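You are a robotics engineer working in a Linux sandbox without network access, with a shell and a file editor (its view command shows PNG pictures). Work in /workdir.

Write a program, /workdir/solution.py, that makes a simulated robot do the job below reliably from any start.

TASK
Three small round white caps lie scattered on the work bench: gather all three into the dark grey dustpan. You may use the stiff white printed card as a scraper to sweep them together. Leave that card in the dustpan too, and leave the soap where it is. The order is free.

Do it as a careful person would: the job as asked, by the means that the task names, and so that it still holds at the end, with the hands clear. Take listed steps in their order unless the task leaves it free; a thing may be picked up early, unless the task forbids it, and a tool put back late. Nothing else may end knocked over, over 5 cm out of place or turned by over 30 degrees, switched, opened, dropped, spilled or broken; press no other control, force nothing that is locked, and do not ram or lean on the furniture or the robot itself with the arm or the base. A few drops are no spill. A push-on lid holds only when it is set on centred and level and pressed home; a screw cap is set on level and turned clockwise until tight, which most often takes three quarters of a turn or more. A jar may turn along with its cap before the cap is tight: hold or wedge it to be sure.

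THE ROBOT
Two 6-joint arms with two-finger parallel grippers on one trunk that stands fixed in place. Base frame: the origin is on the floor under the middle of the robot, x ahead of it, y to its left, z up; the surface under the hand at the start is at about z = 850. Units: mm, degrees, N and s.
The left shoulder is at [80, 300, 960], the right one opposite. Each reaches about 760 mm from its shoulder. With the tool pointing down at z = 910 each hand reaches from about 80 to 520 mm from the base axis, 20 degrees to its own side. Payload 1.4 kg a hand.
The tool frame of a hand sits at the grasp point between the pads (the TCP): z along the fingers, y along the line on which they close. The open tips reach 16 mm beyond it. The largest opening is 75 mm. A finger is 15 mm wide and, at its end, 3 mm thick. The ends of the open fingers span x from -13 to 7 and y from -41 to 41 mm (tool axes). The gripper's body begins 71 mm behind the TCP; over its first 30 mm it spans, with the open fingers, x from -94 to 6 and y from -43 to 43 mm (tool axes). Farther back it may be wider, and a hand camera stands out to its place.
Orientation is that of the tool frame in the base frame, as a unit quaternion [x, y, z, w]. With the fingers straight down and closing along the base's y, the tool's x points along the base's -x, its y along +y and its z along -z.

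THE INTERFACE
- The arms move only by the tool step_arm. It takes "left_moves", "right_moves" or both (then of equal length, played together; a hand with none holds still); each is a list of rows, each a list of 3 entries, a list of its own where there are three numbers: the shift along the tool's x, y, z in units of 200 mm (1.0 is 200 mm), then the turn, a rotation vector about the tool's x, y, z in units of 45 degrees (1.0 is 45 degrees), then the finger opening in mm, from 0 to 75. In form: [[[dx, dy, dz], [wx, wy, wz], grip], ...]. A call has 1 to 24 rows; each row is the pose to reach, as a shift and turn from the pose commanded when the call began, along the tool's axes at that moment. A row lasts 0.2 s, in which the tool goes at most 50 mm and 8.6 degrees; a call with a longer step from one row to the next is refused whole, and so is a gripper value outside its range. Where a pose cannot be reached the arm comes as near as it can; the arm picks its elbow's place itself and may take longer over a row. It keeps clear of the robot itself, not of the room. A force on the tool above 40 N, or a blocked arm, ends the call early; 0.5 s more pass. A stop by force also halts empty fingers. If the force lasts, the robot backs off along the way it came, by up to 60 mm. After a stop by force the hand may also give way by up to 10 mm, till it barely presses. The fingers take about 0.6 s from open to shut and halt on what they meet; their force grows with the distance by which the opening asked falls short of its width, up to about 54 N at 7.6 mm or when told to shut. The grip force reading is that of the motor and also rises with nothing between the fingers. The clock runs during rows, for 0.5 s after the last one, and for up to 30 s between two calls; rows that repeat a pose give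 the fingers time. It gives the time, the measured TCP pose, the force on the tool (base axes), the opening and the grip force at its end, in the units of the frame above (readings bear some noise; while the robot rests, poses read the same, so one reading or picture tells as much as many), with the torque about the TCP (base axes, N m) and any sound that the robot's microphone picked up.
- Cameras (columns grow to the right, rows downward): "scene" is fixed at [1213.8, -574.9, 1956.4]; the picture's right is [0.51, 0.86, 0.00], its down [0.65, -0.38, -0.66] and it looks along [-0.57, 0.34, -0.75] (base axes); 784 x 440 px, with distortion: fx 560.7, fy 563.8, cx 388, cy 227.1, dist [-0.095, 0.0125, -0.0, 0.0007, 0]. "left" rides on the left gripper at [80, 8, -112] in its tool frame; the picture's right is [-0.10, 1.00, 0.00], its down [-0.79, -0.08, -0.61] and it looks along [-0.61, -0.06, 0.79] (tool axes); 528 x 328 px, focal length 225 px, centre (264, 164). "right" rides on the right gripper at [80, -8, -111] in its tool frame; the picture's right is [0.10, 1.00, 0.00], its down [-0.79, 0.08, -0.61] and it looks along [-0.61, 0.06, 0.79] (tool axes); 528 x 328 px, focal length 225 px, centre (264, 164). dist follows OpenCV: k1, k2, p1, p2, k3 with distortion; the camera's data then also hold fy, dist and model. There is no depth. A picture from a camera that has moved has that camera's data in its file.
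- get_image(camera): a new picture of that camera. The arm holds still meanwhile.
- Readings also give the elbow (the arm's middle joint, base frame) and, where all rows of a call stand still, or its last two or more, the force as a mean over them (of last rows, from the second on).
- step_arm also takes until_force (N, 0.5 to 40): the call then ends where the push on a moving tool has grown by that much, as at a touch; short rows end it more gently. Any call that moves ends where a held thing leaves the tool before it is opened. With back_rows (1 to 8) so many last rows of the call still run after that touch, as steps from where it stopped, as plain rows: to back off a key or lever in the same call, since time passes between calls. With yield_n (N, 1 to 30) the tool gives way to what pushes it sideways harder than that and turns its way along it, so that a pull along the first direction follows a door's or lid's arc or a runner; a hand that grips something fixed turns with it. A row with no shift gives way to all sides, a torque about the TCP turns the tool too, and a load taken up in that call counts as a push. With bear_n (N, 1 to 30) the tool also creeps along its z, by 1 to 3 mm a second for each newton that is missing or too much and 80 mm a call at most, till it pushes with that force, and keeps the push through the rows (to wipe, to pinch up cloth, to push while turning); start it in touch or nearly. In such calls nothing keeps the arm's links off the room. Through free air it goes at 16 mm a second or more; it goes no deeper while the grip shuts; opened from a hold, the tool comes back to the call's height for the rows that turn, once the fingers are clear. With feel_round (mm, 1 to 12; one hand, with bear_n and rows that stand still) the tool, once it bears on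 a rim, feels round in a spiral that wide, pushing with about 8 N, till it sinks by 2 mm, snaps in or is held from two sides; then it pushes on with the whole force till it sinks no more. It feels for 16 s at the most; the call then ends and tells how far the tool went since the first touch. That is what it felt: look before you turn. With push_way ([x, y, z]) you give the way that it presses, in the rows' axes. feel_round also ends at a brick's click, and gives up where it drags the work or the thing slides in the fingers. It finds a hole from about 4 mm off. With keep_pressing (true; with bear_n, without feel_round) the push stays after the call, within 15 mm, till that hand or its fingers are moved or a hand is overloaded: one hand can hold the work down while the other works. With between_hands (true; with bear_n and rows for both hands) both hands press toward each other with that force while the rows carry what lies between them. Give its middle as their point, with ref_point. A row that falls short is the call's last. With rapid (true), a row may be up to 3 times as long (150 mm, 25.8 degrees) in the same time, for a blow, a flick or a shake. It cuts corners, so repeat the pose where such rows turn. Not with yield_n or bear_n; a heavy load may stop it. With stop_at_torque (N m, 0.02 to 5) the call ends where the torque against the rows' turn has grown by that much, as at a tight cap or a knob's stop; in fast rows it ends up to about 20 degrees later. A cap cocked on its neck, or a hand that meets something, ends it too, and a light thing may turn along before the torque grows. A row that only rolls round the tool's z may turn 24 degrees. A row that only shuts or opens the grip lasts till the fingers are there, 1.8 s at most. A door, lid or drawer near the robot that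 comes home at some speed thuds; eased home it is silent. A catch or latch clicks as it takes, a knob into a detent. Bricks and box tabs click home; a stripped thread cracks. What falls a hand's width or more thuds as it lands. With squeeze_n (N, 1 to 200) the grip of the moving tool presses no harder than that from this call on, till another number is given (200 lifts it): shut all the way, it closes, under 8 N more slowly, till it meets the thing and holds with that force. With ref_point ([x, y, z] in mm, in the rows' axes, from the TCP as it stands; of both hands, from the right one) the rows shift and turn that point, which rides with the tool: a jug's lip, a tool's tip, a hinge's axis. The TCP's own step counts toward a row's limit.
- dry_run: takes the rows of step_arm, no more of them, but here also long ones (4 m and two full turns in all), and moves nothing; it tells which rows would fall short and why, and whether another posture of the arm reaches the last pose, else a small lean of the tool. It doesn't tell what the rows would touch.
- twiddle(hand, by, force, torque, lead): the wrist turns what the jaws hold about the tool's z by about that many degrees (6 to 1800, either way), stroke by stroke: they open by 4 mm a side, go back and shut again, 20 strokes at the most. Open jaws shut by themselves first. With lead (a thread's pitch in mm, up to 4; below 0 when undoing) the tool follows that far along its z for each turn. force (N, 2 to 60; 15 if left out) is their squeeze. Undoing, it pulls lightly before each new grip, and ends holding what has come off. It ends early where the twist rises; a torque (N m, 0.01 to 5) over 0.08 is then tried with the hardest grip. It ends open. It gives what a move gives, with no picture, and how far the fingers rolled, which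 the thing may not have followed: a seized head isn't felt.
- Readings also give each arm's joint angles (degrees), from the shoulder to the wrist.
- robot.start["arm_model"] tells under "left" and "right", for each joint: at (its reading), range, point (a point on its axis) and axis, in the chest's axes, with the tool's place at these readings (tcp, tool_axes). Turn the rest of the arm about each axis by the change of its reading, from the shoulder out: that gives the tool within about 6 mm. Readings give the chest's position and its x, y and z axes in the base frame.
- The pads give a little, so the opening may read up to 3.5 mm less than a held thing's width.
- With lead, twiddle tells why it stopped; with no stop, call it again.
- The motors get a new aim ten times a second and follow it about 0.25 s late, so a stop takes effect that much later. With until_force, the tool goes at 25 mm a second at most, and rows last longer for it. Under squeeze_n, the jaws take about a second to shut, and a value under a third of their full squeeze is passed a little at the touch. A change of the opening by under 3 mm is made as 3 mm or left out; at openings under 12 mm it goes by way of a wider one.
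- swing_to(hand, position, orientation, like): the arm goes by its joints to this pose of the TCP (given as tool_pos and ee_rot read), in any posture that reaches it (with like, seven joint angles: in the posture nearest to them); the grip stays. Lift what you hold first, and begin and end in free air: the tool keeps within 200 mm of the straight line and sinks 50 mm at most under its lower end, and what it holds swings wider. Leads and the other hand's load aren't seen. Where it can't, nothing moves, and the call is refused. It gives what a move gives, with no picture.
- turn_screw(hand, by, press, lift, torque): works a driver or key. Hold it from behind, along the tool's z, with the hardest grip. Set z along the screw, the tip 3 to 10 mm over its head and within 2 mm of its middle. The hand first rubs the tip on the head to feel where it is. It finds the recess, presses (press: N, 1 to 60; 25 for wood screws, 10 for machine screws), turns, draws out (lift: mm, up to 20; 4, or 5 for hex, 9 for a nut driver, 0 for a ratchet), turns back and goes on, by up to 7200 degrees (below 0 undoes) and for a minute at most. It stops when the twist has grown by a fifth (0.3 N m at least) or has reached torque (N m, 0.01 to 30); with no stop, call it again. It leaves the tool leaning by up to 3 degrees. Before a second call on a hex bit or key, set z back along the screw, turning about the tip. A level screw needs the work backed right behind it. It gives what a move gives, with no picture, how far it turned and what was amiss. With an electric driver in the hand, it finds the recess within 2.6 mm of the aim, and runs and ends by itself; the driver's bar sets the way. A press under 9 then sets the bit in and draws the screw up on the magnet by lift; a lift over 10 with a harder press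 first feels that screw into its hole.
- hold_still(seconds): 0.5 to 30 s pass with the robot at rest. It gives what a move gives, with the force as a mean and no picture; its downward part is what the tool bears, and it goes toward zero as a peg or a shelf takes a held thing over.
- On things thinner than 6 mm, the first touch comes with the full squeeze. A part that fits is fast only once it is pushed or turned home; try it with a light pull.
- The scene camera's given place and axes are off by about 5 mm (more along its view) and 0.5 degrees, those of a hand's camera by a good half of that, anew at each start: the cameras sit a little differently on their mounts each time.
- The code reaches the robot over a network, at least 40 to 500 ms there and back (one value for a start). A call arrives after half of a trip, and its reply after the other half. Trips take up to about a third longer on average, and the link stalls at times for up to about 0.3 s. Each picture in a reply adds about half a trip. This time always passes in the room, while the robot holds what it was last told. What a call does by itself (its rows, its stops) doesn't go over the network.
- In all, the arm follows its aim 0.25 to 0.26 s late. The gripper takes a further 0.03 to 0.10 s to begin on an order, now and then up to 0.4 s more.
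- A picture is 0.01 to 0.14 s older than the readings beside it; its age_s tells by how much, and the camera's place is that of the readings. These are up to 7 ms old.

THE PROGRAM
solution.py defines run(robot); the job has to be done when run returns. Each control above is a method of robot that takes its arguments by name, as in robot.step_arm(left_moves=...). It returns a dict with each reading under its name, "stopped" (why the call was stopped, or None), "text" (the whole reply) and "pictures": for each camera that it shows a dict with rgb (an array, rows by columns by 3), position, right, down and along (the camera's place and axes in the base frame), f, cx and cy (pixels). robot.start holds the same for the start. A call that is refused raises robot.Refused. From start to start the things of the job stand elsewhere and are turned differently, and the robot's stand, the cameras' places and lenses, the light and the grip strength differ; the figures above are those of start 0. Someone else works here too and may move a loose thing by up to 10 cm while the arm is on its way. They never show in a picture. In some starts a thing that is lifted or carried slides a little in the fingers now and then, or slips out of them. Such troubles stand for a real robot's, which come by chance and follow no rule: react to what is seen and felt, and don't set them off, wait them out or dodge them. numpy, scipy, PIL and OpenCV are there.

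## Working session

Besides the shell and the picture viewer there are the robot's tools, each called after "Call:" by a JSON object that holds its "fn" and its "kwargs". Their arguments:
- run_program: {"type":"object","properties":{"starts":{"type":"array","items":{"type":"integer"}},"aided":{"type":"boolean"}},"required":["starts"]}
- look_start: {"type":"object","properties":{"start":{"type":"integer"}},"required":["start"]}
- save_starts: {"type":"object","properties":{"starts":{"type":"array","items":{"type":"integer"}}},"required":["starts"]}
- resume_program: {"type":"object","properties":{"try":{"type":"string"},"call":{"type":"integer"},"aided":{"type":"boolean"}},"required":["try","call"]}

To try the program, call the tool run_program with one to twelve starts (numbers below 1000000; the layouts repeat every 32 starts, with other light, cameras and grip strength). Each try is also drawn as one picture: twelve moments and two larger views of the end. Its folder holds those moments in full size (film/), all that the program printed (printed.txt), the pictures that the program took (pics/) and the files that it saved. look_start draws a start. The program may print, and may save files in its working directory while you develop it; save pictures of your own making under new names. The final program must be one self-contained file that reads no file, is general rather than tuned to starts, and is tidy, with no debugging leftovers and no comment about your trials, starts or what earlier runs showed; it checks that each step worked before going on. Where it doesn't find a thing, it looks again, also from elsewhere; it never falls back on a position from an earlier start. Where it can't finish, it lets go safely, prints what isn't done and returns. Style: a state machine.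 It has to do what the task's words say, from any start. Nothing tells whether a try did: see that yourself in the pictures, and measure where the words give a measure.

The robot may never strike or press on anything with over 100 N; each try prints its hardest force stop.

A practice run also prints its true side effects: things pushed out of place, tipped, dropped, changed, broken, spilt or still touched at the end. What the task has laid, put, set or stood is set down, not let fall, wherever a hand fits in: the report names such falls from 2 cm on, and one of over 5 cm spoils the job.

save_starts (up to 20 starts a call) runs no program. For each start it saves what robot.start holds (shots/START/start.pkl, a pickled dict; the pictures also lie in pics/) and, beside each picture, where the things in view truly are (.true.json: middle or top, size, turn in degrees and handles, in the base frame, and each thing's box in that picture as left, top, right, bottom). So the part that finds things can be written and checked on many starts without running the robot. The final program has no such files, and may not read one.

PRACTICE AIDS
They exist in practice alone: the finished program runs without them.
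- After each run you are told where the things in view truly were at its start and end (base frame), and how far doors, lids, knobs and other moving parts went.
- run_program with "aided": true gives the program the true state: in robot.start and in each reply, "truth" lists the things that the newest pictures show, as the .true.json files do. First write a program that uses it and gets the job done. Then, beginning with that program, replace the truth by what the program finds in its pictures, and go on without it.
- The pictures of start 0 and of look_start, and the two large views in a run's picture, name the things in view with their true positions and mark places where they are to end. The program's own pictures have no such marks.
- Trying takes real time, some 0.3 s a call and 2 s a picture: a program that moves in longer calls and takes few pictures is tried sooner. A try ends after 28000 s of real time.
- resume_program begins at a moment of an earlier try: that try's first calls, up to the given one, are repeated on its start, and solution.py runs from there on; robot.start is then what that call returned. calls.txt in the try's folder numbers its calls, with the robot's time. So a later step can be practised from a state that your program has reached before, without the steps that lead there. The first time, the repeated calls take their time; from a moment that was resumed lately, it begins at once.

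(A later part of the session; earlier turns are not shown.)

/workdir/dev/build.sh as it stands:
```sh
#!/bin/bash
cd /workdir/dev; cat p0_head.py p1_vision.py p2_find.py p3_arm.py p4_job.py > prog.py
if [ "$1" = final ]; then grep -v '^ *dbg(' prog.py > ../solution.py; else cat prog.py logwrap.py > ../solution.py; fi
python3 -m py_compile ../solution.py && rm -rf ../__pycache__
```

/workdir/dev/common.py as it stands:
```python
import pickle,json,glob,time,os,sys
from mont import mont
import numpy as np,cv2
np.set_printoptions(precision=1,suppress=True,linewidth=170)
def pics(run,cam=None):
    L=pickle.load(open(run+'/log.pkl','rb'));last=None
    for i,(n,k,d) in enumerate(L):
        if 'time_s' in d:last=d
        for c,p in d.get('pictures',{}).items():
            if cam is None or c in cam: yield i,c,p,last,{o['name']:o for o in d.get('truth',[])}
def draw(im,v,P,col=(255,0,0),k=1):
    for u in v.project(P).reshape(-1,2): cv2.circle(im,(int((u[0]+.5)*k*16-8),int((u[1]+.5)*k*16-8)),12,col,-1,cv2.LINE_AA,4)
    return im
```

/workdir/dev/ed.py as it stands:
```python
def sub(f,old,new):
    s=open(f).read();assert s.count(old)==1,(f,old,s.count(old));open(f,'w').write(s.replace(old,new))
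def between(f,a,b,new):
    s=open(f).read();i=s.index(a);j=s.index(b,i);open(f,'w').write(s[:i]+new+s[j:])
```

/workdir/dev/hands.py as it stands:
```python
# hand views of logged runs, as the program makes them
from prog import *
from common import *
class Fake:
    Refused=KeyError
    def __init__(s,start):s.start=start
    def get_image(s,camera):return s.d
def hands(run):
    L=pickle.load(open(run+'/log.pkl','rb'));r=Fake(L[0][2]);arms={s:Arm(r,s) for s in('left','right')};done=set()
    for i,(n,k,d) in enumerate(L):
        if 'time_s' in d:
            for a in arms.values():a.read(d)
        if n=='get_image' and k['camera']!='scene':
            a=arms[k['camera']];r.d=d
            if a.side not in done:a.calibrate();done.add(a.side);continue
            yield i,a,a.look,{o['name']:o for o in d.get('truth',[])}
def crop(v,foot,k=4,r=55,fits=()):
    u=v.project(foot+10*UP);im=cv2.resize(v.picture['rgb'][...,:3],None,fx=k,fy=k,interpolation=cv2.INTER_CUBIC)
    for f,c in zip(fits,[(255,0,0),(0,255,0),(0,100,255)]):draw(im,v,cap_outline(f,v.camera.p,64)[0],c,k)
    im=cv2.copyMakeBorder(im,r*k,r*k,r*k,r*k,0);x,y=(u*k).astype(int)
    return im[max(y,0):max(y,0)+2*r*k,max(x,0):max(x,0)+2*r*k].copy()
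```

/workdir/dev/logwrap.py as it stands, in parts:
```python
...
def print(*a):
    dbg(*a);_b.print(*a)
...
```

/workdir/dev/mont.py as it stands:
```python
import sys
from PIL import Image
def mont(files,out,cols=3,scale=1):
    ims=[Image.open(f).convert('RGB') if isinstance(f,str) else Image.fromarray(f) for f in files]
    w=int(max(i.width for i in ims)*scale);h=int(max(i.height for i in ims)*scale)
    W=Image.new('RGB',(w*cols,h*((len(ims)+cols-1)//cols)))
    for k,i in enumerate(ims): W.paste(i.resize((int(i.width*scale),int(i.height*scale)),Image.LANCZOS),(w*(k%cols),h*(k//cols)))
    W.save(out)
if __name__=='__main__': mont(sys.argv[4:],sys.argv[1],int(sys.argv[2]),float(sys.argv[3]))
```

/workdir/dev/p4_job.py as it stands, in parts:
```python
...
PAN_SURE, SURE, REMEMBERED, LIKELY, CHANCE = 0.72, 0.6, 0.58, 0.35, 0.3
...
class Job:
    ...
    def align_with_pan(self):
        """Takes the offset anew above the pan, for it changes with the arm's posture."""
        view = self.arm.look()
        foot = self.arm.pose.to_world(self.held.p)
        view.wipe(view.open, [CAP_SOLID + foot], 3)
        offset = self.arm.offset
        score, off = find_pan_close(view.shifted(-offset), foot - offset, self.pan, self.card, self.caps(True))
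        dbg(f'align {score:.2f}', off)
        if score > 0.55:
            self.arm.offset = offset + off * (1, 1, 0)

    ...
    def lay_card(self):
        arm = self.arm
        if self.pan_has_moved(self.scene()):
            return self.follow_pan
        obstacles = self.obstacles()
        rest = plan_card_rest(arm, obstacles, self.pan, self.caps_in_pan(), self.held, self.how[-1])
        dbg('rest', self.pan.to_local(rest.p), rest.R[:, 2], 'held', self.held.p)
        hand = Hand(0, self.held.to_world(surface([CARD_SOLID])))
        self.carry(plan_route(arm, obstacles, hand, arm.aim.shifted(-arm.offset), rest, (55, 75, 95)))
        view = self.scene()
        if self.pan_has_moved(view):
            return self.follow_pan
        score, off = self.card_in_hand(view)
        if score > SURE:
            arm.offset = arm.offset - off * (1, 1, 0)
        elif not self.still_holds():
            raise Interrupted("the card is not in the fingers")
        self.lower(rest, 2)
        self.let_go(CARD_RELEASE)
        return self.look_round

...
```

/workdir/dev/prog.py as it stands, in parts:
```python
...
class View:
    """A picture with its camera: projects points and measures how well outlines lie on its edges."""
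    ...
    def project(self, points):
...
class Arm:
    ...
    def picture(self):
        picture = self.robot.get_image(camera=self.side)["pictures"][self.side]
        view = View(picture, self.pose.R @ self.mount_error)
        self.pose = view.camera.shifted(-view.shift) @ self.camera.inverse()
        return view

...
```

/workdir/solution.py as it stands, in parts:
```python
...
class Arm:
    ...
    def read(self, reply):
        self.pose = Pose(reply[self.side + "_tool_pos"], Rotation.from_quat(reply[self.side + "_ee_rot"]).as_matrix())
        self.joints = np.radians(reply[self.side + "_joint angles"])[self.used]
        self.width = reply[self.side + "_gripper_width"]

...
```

```bash
cd /workdir/dev; grep -E "held|sight|down|how" ../runs/025_start113/dbg.txt | head -12; cat > t31.py <<'E'
from prog import *
from common import *
from hands import Fake
run=sys.argv[1];k=int(sys.argv[2])
L=pickle.load(open(run+'/log.pkl','rb'))
print([(i,n) for i,(n,a,d) in enumerate(L)][k-3:k+2])
v=View(L[k][2]['pictures']['scene'])
last=[d for n,a,d in L[:k] if 'right_tool_pos' in d][-1]
u=v.project(np.array(last['right_tool_pos'])).astype(int)
im=v.picture['rgb'][max(u[1]-80,0):u[1]+80,u[0]-100:u[0]+100,:3]
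cv2.imwrite('/tmp/m.png',cv2.resize(im,None,fx=4,fy=4,interpolation=cv2.INTER_CUBIC)[...,::-1])
E
k=$(grep -E "\] held" ../runs/025_start113/dbg.txt | head -1 | sed 's/\[\([0-9]*\)\].*/\1/'); python3 t31.py ../runs/025_start113 $k; grep -h -E "\] held" ../runs/0{13,14,18,21,22,23,24,25}*/dbg.txt | awk '{print $3}' | sort | head -12 | tr '\n' ' '
```

```text
[7] how (3, 0, 6, 90)
[10] sight 0.89 [601.6 -20.3 913.2] [-2.1 -0.4  1.1] err [ -2.7 -18.8  98. ]
[12] sight 0.90 [602.2 -20.2 911.1] [-2.  -0.1  0.8] err [-1.4 -5.3 45.5]
[15] sight 0.90 [602.3 -19.3 911.9] [-1.9  0.   1.1] err [ 1.  -2.9  1.5]
[19] rest [ 21.6 -26.7  59.6] [ 0.7  0.1 -0.7] held [-4.6 -0.  43. ]
[22] held 0.11 [ 1.5 -0.1  0. ] [-0.1  0.1 -0.9]
[25] down [-0.  -0.1 -0.9] width 0.0
[33] sight 0.84 [464.6 -29.1 848.9] err [-2.  -2.6 90.3]
[35] sight 0.89 [465.4 -29.7 849.3] err [ 3.1 -2.3 41.4]
[37] sight 0.81 [465.1 -29.  849.3] err [0.4 0.6 0.1]
[46] down [-0.4 -0.3 -2.3] width 31.6
[56] sight 0.90 [487.2  92.6 850.3] err [-2.7 -3.1 96.5]
[(16, 'step_arm'), (17, 'step_arm'), (18, 'get_image'), (19, 'get_image'), (20, 'step_arm')]
0.00 0.11 0.28 0.87 0.88 0.88 0.91 0.91 0.91 0.92 0.93 0.93 
```

View /tmp/m.png

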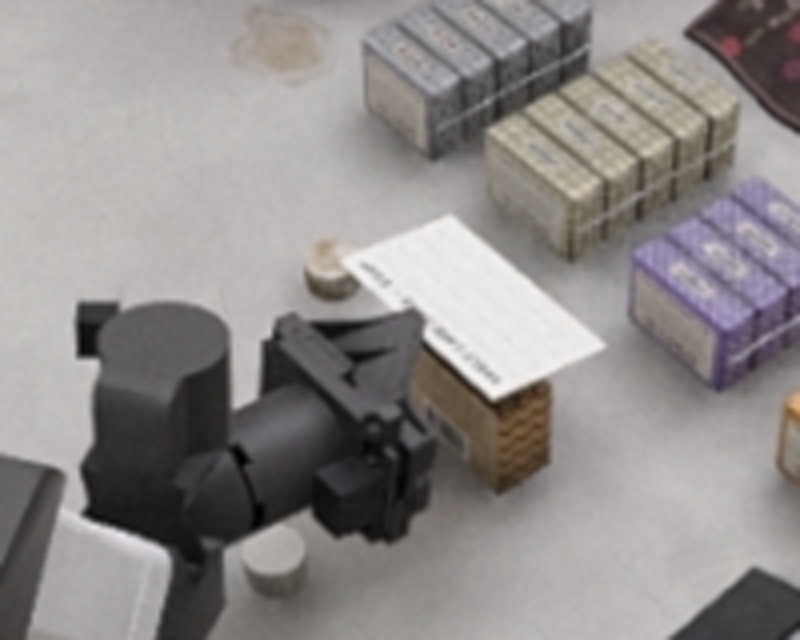

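```bash
cd /workdir/dev; python3 t31.py ../runs/025_start113 22; cp /tmp/m.png /tmp/a.png; grep -E "^\[[0-9]+\] held 0\.[0-7]" ../runs/0*/dbg.txt
```

```text
[(19, 'get_image'), (20, 'step_arm'), (21, 'step_arm'), (22, 'get_image'), (23, 'get_image')]
../runs/014_start100013/dbg.txt:[28] held 0.28 [5.  0.2 0. ] [ 0.2 -0.8 -2.1]
../runs/022_start95/dbg.txt:[22] held 0.00 [0. 0. 0.] [0. 0. 0.]
../runs/025_start113/dbg.txt:[22] held 0.11 [ 1.5 -0.1  0. ] [-0.1  0.1 -0.9]
```

View /tmp/m.png

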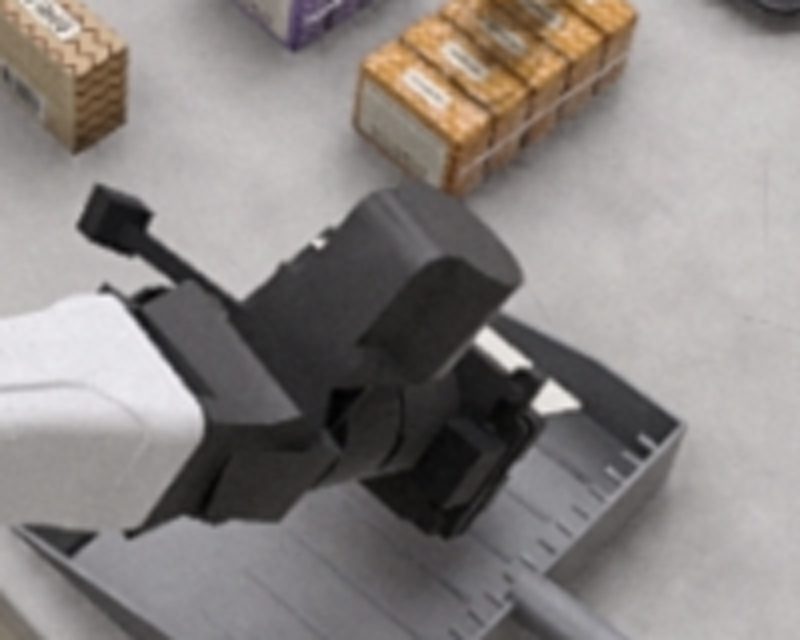

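```bash
cd /workdir/dev; python3 - <<'E'
from ed import *
sub('p4_job.py',"        if score > 0.55:\n            self.arm.offset","        if score > SURE:\n            self.arm.offset")
E
./build.sh final; cp ../solution.py attic/final_v4.py; cd ..; grep -c dbg solution.py; wc -l solution.py; awk 'length>120' solution.py | wc -l; grep -nE "open\(|pickle|truth|import " solution.py; python3 -m pyflakes solution.py 2>&1 | head; python3 - <<'E'
import ast,re
s=open('/workdir/solution.py').read();t=ast.parse(s)
names=[n.name for n in ast.walk(t) if isinstance(n,(ast.FunctionDef,ast.ClassDef))]+re.findall(r'\b[A-Z][A-Z_]{2,}\b',s)
print('used once:',sorted({n for n in names if len(re.findall(r'\b'+n+r'\b',s))<2}))
E
grep -n "#" solution.py | cut -c1-140; sed -n '/def lower/,/def let_go/p;/def align_with_pan/,/def still_holds/p;/def set_cap/,/def follow_pan/p' solution.py
```

```text
0
1397 solution.py
0
7:import itertools
9:import cv2
10:import numpy as np
11:from scipy.optimize import least_squares
12:from scipy.spatial import cKDTree
13:from scipy.spatial.transform import Rotation
python3.13: No module named pyflakes
used once: ['INTER_LINEAR', 'ZYZ', '__matmul__']
20:# The dustpan's frame: origin on the bench under the middle of its floor, x toward the lip.
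31:# ---------------------------------------------------------------- geometry
113:# ---------------------------------------------------------------- shapes: each solid is given by its 2 x 2 x 2 corners
162:# ---------------------------------------------------------------- outlines: edges (start, end, sign)
163:# Sign 1: brighter on the left as seen, -1: on the right, 0: either.
223:# ---------------------------------------------------------------- seeing
574:# ---------------------------------------------------------------- moving
594:        # What this arm reads at a place, less what the scene camera tells of it.
747:# ---------------------------------------------------------------- planning, in the scene camera's frame
957:# ---------------------------------------------------------------- the job
978:        # [score, foot] of what may be caps; where caps were set down; where a close look found none.
980:        # Places that a hand has looked at from above; tool poses at which something went wrong.
982:        # The load ("card" or "cap"), its pose in the tool, how it was taken, and the way it has come (as read).
999:    # ------------------------------------------------------------ what is known
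1097:    # ------------------------------------------------------------ shared moves
1159:    # ------------------------------------------------------------ states
1299:        # A hand that friction holds short of its command creeps on while the fingers shut, so the lead is taken out.
    def lower(self, rest, press):
        """Sets the load down, and checks that the hand has got there."""
        arm = self.arm
        rest = rest.shifted(arm.offset)
        arm.move(Pose([*rest.p[:2], arm.aim.p[2]], rest.R), rest.shifted(18 * UP), step=12)
        arm.reach(rest.shifted(-press * UP), step=6)
        if apart(arm.pose.p, rest.p) > 14 or arm.pose.p[2] > rest.p[2] + 14:
            raise Interrupted("something is in the way")

    def let_go(self, opening):
    def align_with_pan(self):
        """Takes the offset anew above the pan, for it changes with the arm's posture."""
        view = self.arm.look()
        foot = self.arm.pose.to_world(self.held.p)
        view.wipe(view.open, [CAP_SOLID + foot], 3)
        offset = self.arm.offset
        score, off = find_pan_close(view.shifted(-offset), foot - offset, self.pan, self.card, self.caps(True))
        if score > SURE:
            self.arm.offset = offset + off * (1, 1, 0)

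    def still_holds(self):
    def set_cap(self):
        arm, (origin, tilt) = self.arm, self.how
        stowing = arm is self.right
        if stowing and self.pan_has_moved(self.scene()):
            return self.follow_pan
        obstacles = self.obstacles()
        spots = self.pan_spots() if stowing else self.relay_spots(origin)
        place = plan_cap_pose(arm, obstacles, spots, tilt, CAP_RELEASE)[1]
        if place is None:
            raise Interrupted("no place for the cap is within reach")
        foot, R = place[0], tool_axes(place[1], tilt)
        rest = Pose(foot - R @ self.held.p, R)
        hand = Hand(2 * CAP_R, self.held.p + surface([CAP_SOLID]) @ R)
        gates = self.pan.to_world([(PAN_FRONT + 20, y, 0) for y in (-70, 0, 70)]) if stowing else ()
        route = plan_route(arm, obstacles, hand, arm.pose.shifted(-arm.offset), rest, (26, 48, 70, 90), gates)
        self.carry(route)
        if stowing and self.pan_has_moved(self.scene()):
            return self.follow_pan
        if arm.width < CAP_H / 2:
            raise Interrupted("the cap has slipped out")
        if stowing:
            self.align_with_pan()
        self.lower(rest, 3)
        self.let_go(CAP_RELEASE)
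        if find_cap_close(arm.look(), foot + arm.offset, 20, 13)[0] > 0.4:
            self.misses = [miss for miss in self.misses if apart(miss, foot) > 40]
            if stowing:
                self.stowed.append(self.pan.to_local(foot))
            else:
                self.relayed.append(foot)
        return self.look_round

    def follow_pan(self):
```

Call:
{"fn": "run_program", "kwargs": {"starts": [118,119,120,121,122,123,124,125,126,127,128,129]}}

```text
start 118: the program ran to its end; ended at 168 s after 117 calls; force stops 0; side effects: none; picture: runs/026_start118/film.png
truly, at the start (base frame, mm): lime shampoo cap middle [460.0, -30.0, 860.0], turned 90.0 degrees; dustpan middle [489.0, -374.0, 882.0], turned 85.0 degrees; gummy bottle cap middle [610.0, 120.0, 860.0], turned 90.0 degrees; musk shampoo cap middle [480.0, 90.0, 860.0], turned 90.0 degrees; shelf care card middle [600.0, -20.0, 914.0], turned 90.0 degrees; shea soap box middle [600.0, -20.0, 882.0], turned 90.0 degrees; self-inking stamp middle [720.0, -520.0, 894.0], turned -90.0 degrees; stamp's sprung foot middle [720.0, -520.0, 869.0], slid to -0.0 (shut 0.0, open 12.0); dusty rose soap pack middle [780.0, 195.0, 879.0], turned 90.0 degrees; sticky herbal soap pack middle [780.0, -180.0, 878.0], turned 90.0 degrees; dusty aqua soap pack middle [770.0, -50.0, 878.0], turned 90.0 degrees; dusty lemon soap pack middle [790.0, 80.0, 878.0], turned 90.0 degrees
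truly, at the end (base frame, mm): lime shampoo cap middle [477.0, -302.0, 864.0], turned 79.0 degrees; dustpan middle [489.0, -373.0, 882.0], turned 85.0 degrees; gummy bottle cap middle [474.0, -352.0, 864.0], turned -39.0 degrees; musk shampoo cap middle [425.0, -331.0, 864.0], turned 61.0 degrees; shelf care card middle [543.0, -322.0, 854.0], turned 85.0 degrees
truly, parts that move: stamp's sprung foot slides from 0 (shut) to 12 (open) mm: -0 at the start, -0 to -0 on the way, -0 at the end; scan key slides from 0 (shut) to 2 (open) mm: -0 at the start, -0 to -0 on the way, -0 at the end
Done: the three caps and the card lie in the dustpan.

start 119: the program ran to its end; ended at 217 s after 148 calls; force stops 0; side effects: none; picture: runs/026_start119/film.png
truly, at the start (base frame, mm): lime shampoo cap middle [410.0, 70.0, 860.0], turned 90.0 degrees; dustpan middle [502.0, -262.0, 882.0], turned 87.0 degrees; gummy bottle cap middle [560.0, 220.0, 860.0], turned 90.0 degrees; musk shampoo cap middle [430.0, 190.0, 860.0], turned 90.0 degrees; shelf care card middle [550.0, 80.0, 914.0], turned 90.0 degrees; shea soap box middle [550.0, 80.0, 882.0], turned 90.0 degrees; self-inking stamp middle [670.0, -420.0, 894.0], turned -90.0 degrees; stamp's sprung foot middle [670.0, -420.0, 869.0], slid to -0.0 (shut 0.0, open 12.0); dusty rose soap pack middle [730.0, 295.0, 879.0], turned 90.0 degrees; dusty lemon soap pack middle [740.0, 180.0, 878.0], turned 90.0 degrees; sticky herbal soap pack middle [730.0, -80.0, 878.0], turned 90.0 degrees; dusty aqua soap pack middle [720.0, 50.0, 878.0], turned 90.0 degrees
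truly, at the end (base frame, mm): lime shampoo cap middle [474.0, -189.0, 864.0], turned 62.0 degrees; dustpan middle [502.0, -264.0, 882.0], turned 87.0 degrees; gummy bottle cap middle [488.0, -254.0, 863.0], turned 100.0 degrees; musk shampoo cap middle [420.0, -206.0, 864.0], turned 20.0 degrees; shelf care card middle [557.0, -208.0, 854.0], turned 87.0 degrees
truly, parts that move: stamp's sprung foot slides from 0 (shut) to 12 (open) mm: -0 at the start, -0 to -0 on the way, -0 at the end; scan key slides from 0 (shut) to 2 (open) mm: -0 at the start, -0 to -0 on the way, -0 at the end; kitchen scale tare button slides from 0 (shut) to 2 (open) mm: -0 at the start, -0 to -0 on the way, -0 at the end
Done: the three caps and the card lie in the dustpan.

start 120: the program ran to its end; ended at 170 s after 120 calls; force stops 0; side effects: none; picture: runs/026_start120/film.png
truly, at the start (base frame, mm): lime shampoo cap middle [360.0, 70.0, 860.0], turned 90.0 degrees; dustpan middle [422.0, -235.0, 882.0], turned -75.0 degrees; gummy bottle cap middle [510.0, 220.0, 860.0], turned 90.0 degrees; musk shampoo cap middle [380.0, 190.0, 860.0], turned 90.0 degrees; shelf care card middle [500.0, 80.0, 914.0], turned 90.0 degrees; shea soap box middle [500.0, 80.0, 882.0], turned 90.0 degrees; stamp's sprung foot middle [620.0, -420.0, 869.0], slid to -0.0 (shut 0.0, open 12.0); self-inking stamp middle [620.0, -420.0, 894.0], turned -90.0 degrees; dusty rose soap pack middle [680.0, 295.0, 879.0], turned 90.0 degrees; dusty lemon soap pack middle [690.0, 180.0, 878.0], turned 90.0 degrees; sticky herbal soap pack middle [680.0, -80.0, 878.0], turned 90.0 degrees; dusty aqua soap pack middle [670.0, 50.0, 878.0], turned 90.0 degrees; scan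 key middle [800.0, -320.0, 879.0], slid to -0.0 (shut 0.0, open 2.0)
truly, at the end (base frame, mm): lime shampoo cap middle [428.0, -309.0, 864.0], turned 42.0 degrees; dustpan middle [422.0, -235.0, 882.0], turned -75.0 degrees; gummy bottle cap middle [413.0, -257.0, 864.0], turned 89.0 degrees; musk shampoo cap middle [374.0, -302.0, 864.0], turned 33.0 degrees; shelf care card middle [487.0, -277.0, 854.0], turned 103.0 degrees
truly, parts that move: stamp's sprung foot slides from 0 (shut) to 12 (open) mm: -0 at the start, -0 to -0 on the way, -0 at the end; scan key slides from 0 (shut) to 2 (open) mm: -0 at the start, -0 to -0 on the way, -0 at the end; print key slides from 0 (shut) to 2 (open) mm: -0 at the start, -0 to -0 on the way, -0 at the end; top pedestal drawer slides from 0 (shut) to 455 (open) mm: 0 at the start, 0 to 0 on the way, 0 at the end
Done: the three caps and the card lie in the dustpan.

start 121: the program ran to its end; ended at 188 s after 137 calls; force stops 0; side effects: none; picture: runs/026_start121/film.png
truly, at the start (base frame, mm): lime shampoo cap middle [460.0, 20.0, 860.0], turned 90.0 degrees; dustpan middle [550.0, -308.0, 882.0], turned 90.0 degrees; gummy bottle cap middle [610.0, 170.0, 860.0], turned 90.0 degrees; musk shampoo cap middle [480.0, 140.0, 860.0], turned 90.0 degrees; shelf care card middle [600.0, 30.0, 914.0], turned 90.0 degrees; shea soap box middle [600.0, 30.0, 882.0], turned 90.0 degrees; dusty rose soap pack middle [780.0, 245.0, 879.0], turned 90.0 degrees; dusty lemon soap pack middle [790.0, 130.0, 878.0], turned 90.0 degrees; self-inking stamp middle [720.0, -470.0, 894.0], turned -90.0 degrees; stamp's sprung foot middle [720.0, -470.0, 869.0], slid to -0.0 (shut 0.0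, open 12.0)
truly, at the end (base frame, mm): lime shampoo cap middle [530.0, -235.0, 864.0], turned 59.0 degrees; dustpan middle [550.0, -308.0, 882.0], turned 90.0 degrees; gummy bottle cap middle [500.0, -286.0, 864.0], turned -36.0 degrees; musk shampoo cap middle [467.0, -241.0, 864.0], turned 47.0 degrees; shelf care card middle [600.0, -255.0, 854.0], turned 90.0 degrees
truly, parts that move: stamp's sprung foot slides from 0 (shut) to 12 (open) mm: -0 at the start, -0 to -0 on the way, -0 at the end; scan key slides from 0 (shut) to 2 (open) mm: -0 at the start, -0 to -0 on the way, -0 at the end; kitchen scale tare button slides from 0 (shut) to 2 (open) mm: -0 at the start, -0 to -0 on the way, -0 at the end
Done: the three caps and the card lie in the dustpan.

start 122: the program ran to its end; ended at 219 s after 139 calls; force stops 0; side effects: none; picture: runs/026_start122/film.png
truly, at the start (base frame, mm): lime shampoo cap middle [410.0, 70.0, 860.0], turned 90.0 degrees; dustpan middle [500.0, -258.0, 882.0], turned 90.0 degrees; gummy bottle cap middle [560.0, 220.0, 860.0], turned 90.0 degrees; musk shampoo cap middle [430.0, 190.0, 860.0], turned 90.0 degrees; shelf care card middle [550.0, 80.0, 914.0], turned 90.0 degrees; shea soap box middle [550.0, 80.0, 882.0], turned 90.0 degrees; self-inking stamp middle [670.0, -420.0, 894.0], turned -90.0 degrees; dusty rose soap pack middle [730.0, 295.0, 879.0], turned 90.0 degrees; dusty lemon soap pack middle [740.0, 180.0, 878.0], turned 90.0 degrees; sticky herbal soap pack middle [730.0, -80.0, 878.0], turned 90.0 degrees; dusty aqua soap pack middle [720.0, 50.0, 878.0], turned 90.0 degrees
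truly, at the end (base frame, mm): lime shampoo cap middle [480.0, -187.0, 864.0], turned 57.0 degrees; dustpan middle [499.0, -258.0, 882.0], turned 90.0 degrees; gummy bottle cap middle [450.0, -244.0, 864.0], turned -114.0 degrees; musk shampoo cap middle [412.0, -187.0, 864.0], turned 43.0 degrees; shelf care card middle [549.0, -202.0, 854.0], turned 90.0 degrees
truly, parts that move: scan key slides from 0 (shut) to 2 (open) mm: -0 at the start, -0 to -0 on the way, -0 at the end; kitchen scale tare button slides from 0 (shut) to 2 (open) mm: -0 at the start, -0 to -0 on the way, -0 at the end; stamp's sprung foot slides from 0 (shut) to 12 (open) mm: -0 at the start, -0 to -0 on the way, -0 at the end
Done: the three caps and the card lie in the dustpan.

start 123: the program ran to its end; ended at 220 s after 148 calls; force stops 0; side effects: none; picture: runs/026_start123/film.png
truly, at the start (base frame, mm): lime shampoo cap middle [460.0, 20.0, 860.0], turned 90.0 degrees; dustpan middle [521.0, -264.0, 882.0], turned 78.0 degrees; gummy bottle cap middle [610.0, 170.0, 860.0], turned 90.0 degrees; musk shampoo cap middle [480.0, 140.0, 860.0], turned 90.0 degrees; shelf care card middle [600.0, 30.0, 914.0], turned 90.0 degrees; shea soap box middle [600.0, 30.0, 882.0], turned 90.0 degrees; dusty rose soap pack middle [780.0, 245.0, 879.0], turned 90.0 degrees; dusty lemon soap pack middle [790.0, 130.0, 878.0], turned 90.0 degrees; self-inking stamp middle [720.0, -470.0, 894.0], turned -90.0 degrees; stamp's sprung foot middle [720.0, -470.0, 869.0], slid to -0.0 (shut 0.0, open 12.0)
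truly, at the end (base frame, mm): lime shampoo cap middle [519.0, -189.0, 864.0], turned 68.0 degrees; dustpan middle [521.0, -262.0, 882.0], turned 77.0 degrees; gummy bottle cap middle [474.0, -234.0, 864.0], turned 70.0 degrees; musk shampoo cap middle [453.0, -175.0, 864.0], turned 38.0 degrees; shelf care card middle [580.0, -217.0, 854.0], turned 78.0 degrees
truly, parts that move: stamp's sprung foot slides from 0 (shut) to 12 (open) mm: -0 at the start, -0 to -0 on the way, -0 at the end; kitchen scale tare button slides from 0 (shut) to 2 (open) mm: -0 at the start, -0 to -0 on the way, -0 at the end; scan key slides from 0 (shut) to 2 (open) mm: -0 at the start, -0 to -0 on the way, -0 at the end
Done: the three caps and the card lie in the dustpan.

start 124: the simulator could not run this start; take another

start 125: the program ran to its end; ended at 225 s after 140 calls; force stops 0; side effects: none; picture: runs/026_start125/film.png
truly, at the start (base frame, mm): lime shampoo cap middle [460.0, 20.0, 860.0], turned 90.0 degrees; dustpan middle [517.0, -254.0, 882.0], turned 85.0 degrees; gummy bottle cap middle [610.0, 170.0, 860.0], turned 90.0 degrees; musk shampoo cap middle [480.0, 140.0, 860.0], turned 90.0 degrees; shelf care card middle [600.0, 30.0, 914.0], turned 90.0 degrees; shea soap box middle [600.0, 30.0, 882.0], turned 90.0 degrees; dusty rose soap pack middle [780.0, 245.0, 879.0], turned 90.0 degrees; dusty lemon soap pack middle [790.0, 130.0, 878.0], turned 90.0 degrees; self-inking stamp middle [720.0, -470.0, 894.0], turned -90.0 degrees; stamp's sprung foot middle [720.0, -470.0, 869.0], slid to -0.0 (shut 0.0, open 12.0)
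truly, at the end (base frame, mm): lime shampoo cap middle [505.0, -179.0, 864.0], turned 66.0 degrees; dustpan middle [517.0, -251.0, 882.0], turned 84.0 degrees; gummy bottle cap middle [484.0, -235.0, 863.0], turned 110.0 degrees; musk shampoo cap middle [441.0, -177.0, 864.0], turned 38.0 degrees; shelf care card middle [572.0, -205.0, 854.0], turned 86.0 degrees
truly, parts that move: stamp's sprung foot slides from 0 (shut) to 12 (open) mm: -0 at the start, -0 to -0 on the way, -0 at the end; scan key slides from 0 (shut) to 2 (open) mm: -0 at the start, -0 to -0 on the way, -0 at the end
Done: the three caps and the card lie in the dustpan.

start 126: the program ran to its end; ended at 205 s after 139 calls; force stops 0; side effects: none; picture: runs/026_start126/film.png
truly, at the start (base frame, mm): lime shampoo cap middle [410.0, 70.0, 860.0], turned 90.0 degrees; dustpan middle [500.0, -257.0, 882.0], turned 90.0 degrees; gummy bottle cap middle [560.0, 220.0, 860.0], turned 90.0 degrees; musk shampoo cap middle [430.0, 190.0, 860.0], turned 90.0 degrees; shelf care card middle [550.0, 80.0, 914.0], turned 90.0 degrees; shea soap box middle [550.0, 80.0, 882.0], turned 90.0 degrees; self-inking stamp middle [670.0, -420.0, 894.0], turned -90.0 degrees; stamp's sprung foot middle [670.0, -420.0, 869.0], slid to -0.0 (shut 0.0, open 12.0); dusty rose soap pack middle [730.0, 295.0, 879.0], turned 90.0 degrees; dusty lemon soap pack middle [740.0, 180.0, 878.0], turned 90.0 degrees; sticky herbal soap pack middle [730.0, -80.0, 878.0], turned 90.0 degrees; dusty aqua soap pack middle [720.0, 50.0, 878.0], turned 90.0 degrees
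truly, at the end (base frame, mm): lime shampoo cap middle [485.0, -186.0, 864.0], turned 61.0 degrees; dustpan middle [500.0, -257.0, 882.0], turned 90.0 degrees; gummy bottle cap middle [452.0, -232.0, 864.0], turned -58.0 degrees; musk shampoo cap middle [412.0, -185.0, 864.0], turned 45.0 degrees; shelf care card middle [552.0, -204.0, 854.0], turned 90.0 degrees
truly, parts that move: stamp's sprung foot slides from 0 (shut) to 12 (open) mm: -0 at the start, -0 to -0 on the way, -0 at the end; scan key slides from 0 (shut) to 2 (open) mm: -0 at the start, -0 to -0 on the way, -0 at the end; kitchen scale tare button slides from 0 (shut) to 2 (open) mm: -0 at the start, -0 to -0 on the way, -0 at the end
Done: the three caps and the card lie in the dustpan.

start 127: the program ran to its end; ended at 183 s after 118 calls; force stops 0; side effects: none; picture: runs/026_start127/film.png
truly, at the start (base frame, mm): lime shampoo cap middle [460.0, -30.0, 860.0], turned 90.0 degrees; dustpan middle [517.0, -321.0, 882.0], turned 108.0 degrees; gummy bottle cap middle [610.0, 120.0, 860.0], turned 90.0 degrees; musk shampoo cap middle [480.0, 90.0, 860.0], turned 90.0 degrees; shelf care card middle [600.0, -20.0, 914.0], turned 90.0 degrees; shea soap box middle [600.0, -20.0, 882.0], turned 90.0 degrees; dusty rose soap pack middle [780.0, 195.0, 879.0], turned 90.0 degrees
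truly, at the end (base frame, mm): lime shampoo cap middle [481.0, -258.0, 864.0], turned 62.0 degrees; dustpan middle [517.0, -321.0, 882.0], turned 108.0 degrees; gummy bottle cap middle [464.0, -310.0, 864.0], turned -38.0 degrees; musk shampoo cap middle [432.0, -274.0, 864.0], turned 49.0 degrees; shelf care card middle [549.0, -252.0, 854.0], turned 107.0 degrees
truly, parts that move: stamp's sprung foot slides from 0 (shut) to 12 (open) mm: -0 at the start, -0 to -0 on the way, -0 at the end; scan key slides from 0 (shut) to 2 (open) mm: -0 at the start, -0 to -0 on the way, -0 at the end; kitchen scale tare button slides from 0 (shut) to 2 (open) mm: -0 at the start, -0 to -0 on the way, -0 at the end
Done: the three caps and the card lie in the dustpan.

start 128: the program ran to its end; ended at 274 s after 160 calls; force stops 0; side effects: none; picture: runs/026_start128/film.png
truly, at the start (base frame, mm): lime shampoo cap middle [410.0, 20.0, 860.0], turned 90.0 degrees; dustpan middle [474.0, -362.0, 882.0], turned 80.0 degrees; gummy bottle cap middle [560.0, 170.0, 860.0], turned 90.0 degrees; musk shampoo cap middle [430.0, 140.0, 860.0], turned 90.0 degrees; shelf care card middle [550.0, 30.0, 914.0], turned 90.0 degrees; shea soap box middle [550.0, 30.0, 882.0], turned 90.0 degrees; self-inking stamp middle [670.0, -470.0, 894.0], turned -90.0 degrees; stamp's sprung foot middle [670.0, -470.0, 869.0], slid to -0.0 (shut 0.0, open 12.0); dusty rose soap pack middle [730.0, 245.0, 879.0], turned 90.0 degrees; sticky herbal soap pack middle [730.0, -130.0, 878.0], turned 90.0 degrees; dusty lemon soap pack middle [740.0, 130.0, 878.0], turned 90.0 degrees; dusty aqua soap pack middle [720.0, 0.0, 878.0], turned 90.0 degrees
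truly, at the end (base frame, mm): lime shampoo cap middle [472.0, -285.0, 864.0], turned 49.0 degrees; dustpan middle [474.0, -358.0, 882.0], turned 79.0 degrees; gummy bottle cap middle [429.0, -329.0, 864.0], turned -125.0 degrees; musk shampoo cap middle [408.0, -271.0, 864.0], turned 41.0 degrees; shelf care card middle [533.0, -314.0, 854.0], turned 76.0 degrees
truly, parts that move: stamp's sprung foot slides from 0 (shut) to 12 (open) mm: -0 at the start, -0 to -0 on the way, -0 at the end; scan key slides from 0 (shut) to 2 (open) mm: -0 at the start, -0 to -0 on the way, -0 at the end; kitchen scale tare button slides from 0 (shut) to 2 (open) mm: -0 at the start, -0 to -0 on the way, -0 at the end; top pedestal drawer slides from 0 (shut) to 455 (open) mm: 0 at the start, 0 to 0 on the way, 0 at the end
Done: the three caps and the card lie in the dustpan.

start 129: the program ran to its end; ended at 245 s after 147 calls; force stops 0; side effects: none; picture: runs/026_start129/film.png
truly, at the start (base frame, mm): lime shampoo cap middle [410.0, 70.0, 860.0], turned 90.0 degrees; dustpan middle [482.0, -209.0, 882.0], turned -80.0 degrees; gummy bottle cap middle [560.0, 220.0, 860.0], turned 90.0 degrees; musk shampoo cap middle [430.0, 190.0, 860.0], turned 90.0 degrees; shelf care card middle [550.0, 80.0, 914.0], turned 90.0 degrees; shea soap box middle [550.0, 80.0, 882.0], turned 90.0 degrees; self-inking stamp middle [670.0, -420.0, 894.0], turned -90.0 degrees; stamp's sprung foot middle [670.0, -420.0, 869.0], slid to -0.0 (shut 0.0, open 12.0); dusty rose soap pack middle [730.0, 295.0, 879.0], turned 90.0 degrees; dusty lemon soap pack middle [740.0, 180.0, 878.0], turned 90.0 degrees; sticky herbal soap pack middle [730.0, -80.0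, 878.0], turned 90.0 degrees; dusty aqua soap pack middle [720.0, 50.0, 878.0], turned 90.0 degrees
truly, at the end (base frame, mm): lime shampoo cap middle [477.0, -281.0, 864.0], turned 46.0 degrees; dustpan middle [482.0, -209.0, 882.0], turned -80.0 degrees; gummy bottle cap middle [438.0, -235.0, 864.0], turned 104.0 degrees; musk shampoo cap middle [407.0, -295.0, 864.0], turned -21.0 degrees; shelf care card middle [541.0, -259.0, 854.0], turned 99.0 degrees
truly, parts that move: stamp's sprung foot slides from 0 (shut) to 12 (open) mm: -0 at the start, -0 to -0 on the way, -0 at the end; scan key slides from 0 (shut) to 2 (open) mm: -0 at the start, -0 to -0 on the way, -0 at the end; kitchen scale tare button slides from 0 (shut) to 2 (open) mm: -0 at the start, -0 to -0 on the way, -0 at the end; print key slides from 0 (shut) to 2 (open) mm: -0 at the start, -0 to -0 on the way, -0 at the end
Done: the three caps and the card lie in the dustpan.
```

```bash
cd /workdir/dev; cat > chk.py <<'E'
import numpy as np,sys
def check(D):
  for s,(pan,caps,card) in D.items():
    a=np.radians(pan[2]);R=np.array([[np.cos(a),-np.sin(a)],[np.sin(a),np.cos(a)]]);o=np.array(pan[:2])+40*R[:,0]
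    c=(np.array(caps)-o)@R
    b=np.radians(card[2]);Q=np.array([[np.cos(b),-np.sin(b)],[np.sin(b),np.cos(b)]])
    k=(np.array(card[:2])+np.array([(x,y) for x in(-63.5,63.5) for y in(-38,38)])@Q.T-o)@R
    gap=min(np.linalg.norm(c[i]-c[j]) for i in range(3) for j in range(i))-33
    print(s,'cap rim to lip %.0f, to wall %.0f, cap gap %.0f | card x %.0f..%.0f (floor -84..86, lip to 131), |y| %.0f of 121'%(86-c[:,0].max()-16.5,min(121-abs(c[:,1]).max(),c[:,0].min()+84)-16.5,gap,k[:,0].min(),k[:,0].max(),abs(k[:,1]).max()))
if __name__=='__main__':check({
118:((489,-373,85),[(477,-302),(474,-352),(425,-331)],(543,-322,85)),
119:((502,-264,87),[(474,-189),(488,-254),(420,-206)],(557,-208,87)),
120:((422,-235,-75),[(428,-309),(413,-257),(374,-302)],(487,-277,103)),
121:((550,-308,90),[(530,-235),(500,-286),(467,-241)],(600,-255,90)),
122:((499,-258,90),[(480,-187),(450,-244),(412,-187)],(549,-202,90)),
123:((521,-262,77),[(519,-189),(474,-234),(453,-175)],(580,-217,78)),
125:((517,-251,84),[(505,-179),(484,-235),(441,-177)],(572,-205,86)),
126:((500,-257,90),[(485,-186),(452,-232),(412,-185)],(552,-204,90)),
127:((517,-321,108),[(481,-258),(464,-310),(432,-274)],(549,-252,107)),
128:((474,-358,79),[(472,-285),(429,-329),(408,-271)],(533,-314,76)),
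129:((482,-209,-80),[(477,-281),(438,-235),(407,-295)],(541,-259,99))})
E
python3 chk.py; cat ../runs/026*/printed.txt | sort | uniq -c; ls ../runs/026_start118/film; cat > ends.py <<'E'
import glob,sys,cv2,numpy as np
ims=[]
for r in sorted(glob.glob(sys.argv[1])):
    f=sorted(glob.glob(r+'/pics/*_scene.png'))
    if not f:continue
    im=cv2.imread(f[-1])[70:400,170:620].copy();cv2.putText(im,r.split('start')[-1],(5,20),0,.7,(0,0,255),2);ims.append(im)
while len(ims)%3:ims.append(0*ims[0])
cv2.imwrite('/tmp/m.png',np.vstack([np.hstack(ims[i:i+3]) for i in range(0,len(ims),3)]))
E
python3 ends.py '../runs/026*'
```

```text
118 cap rim to lip 40, to wall 37, cap gap 17 | card x -48..79 (floor -84..86, lip to 131), |y| 87 of 121
119 cap rim to lip 36, to wall 20, cap gap 24 | card x -45..82 (floor -84..86, lip to 131), |y| 90 of 121
120 cap rim to lip 36, to wall 41, cap gap 21 | card x -47..82 (floor -84..86, lip to 131), |y| 92 of 121
121 cap rim to lip 36, to wall 22, cap gap 23 | card x -50..76 (floor -84..86, lip to 131), |y| 88 of 121
122 cap rim to lip 38, to wall 18, cap gap 31 | card x -48..80 (floor -84..86, lip to 131), |y| 88 of 121
123 cap rim to lip 39, to wall 19, cap gap 30 | card x -47..81 (floor -84..86, lip to 131), |y| 86 of 121
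125 cap rim to lip 39, to wall 21, cap gap 27 | card x -53..76 (floor -84..86, lip to 131), |y| 90 of 121
126 cap rim to lip 38, to wall 16, cap gap 24 | card x -50..76 (floor -84..86, lip to 131), |y| 90 of 121
127 cap rim to lip 38, to wall 38, cap gap 15 | card x -48..80 (floor -84..86, lip to 131), |y| 91 of 121
128 cap rim to lip 37, to wall 23, cap gap 29 | card x -51..80 (floor -84..86, lip to 131), |y| 91 of 121
129 cap rim to lip 38, to wall 16, cap gap 27 | card x -45..84 (floor -84..86, lip to 131), |y| 89 of 121
     11 Done: the three caps and the card lie in the dustpan.
00_0s.png
01_13s.png
02_25s.png
03_46s.png
04_60s.png
05_72s.png
06_86s.png
07_98s.png
08_110s.png
09_134s.png
10_156s.png
11_168s.png
```

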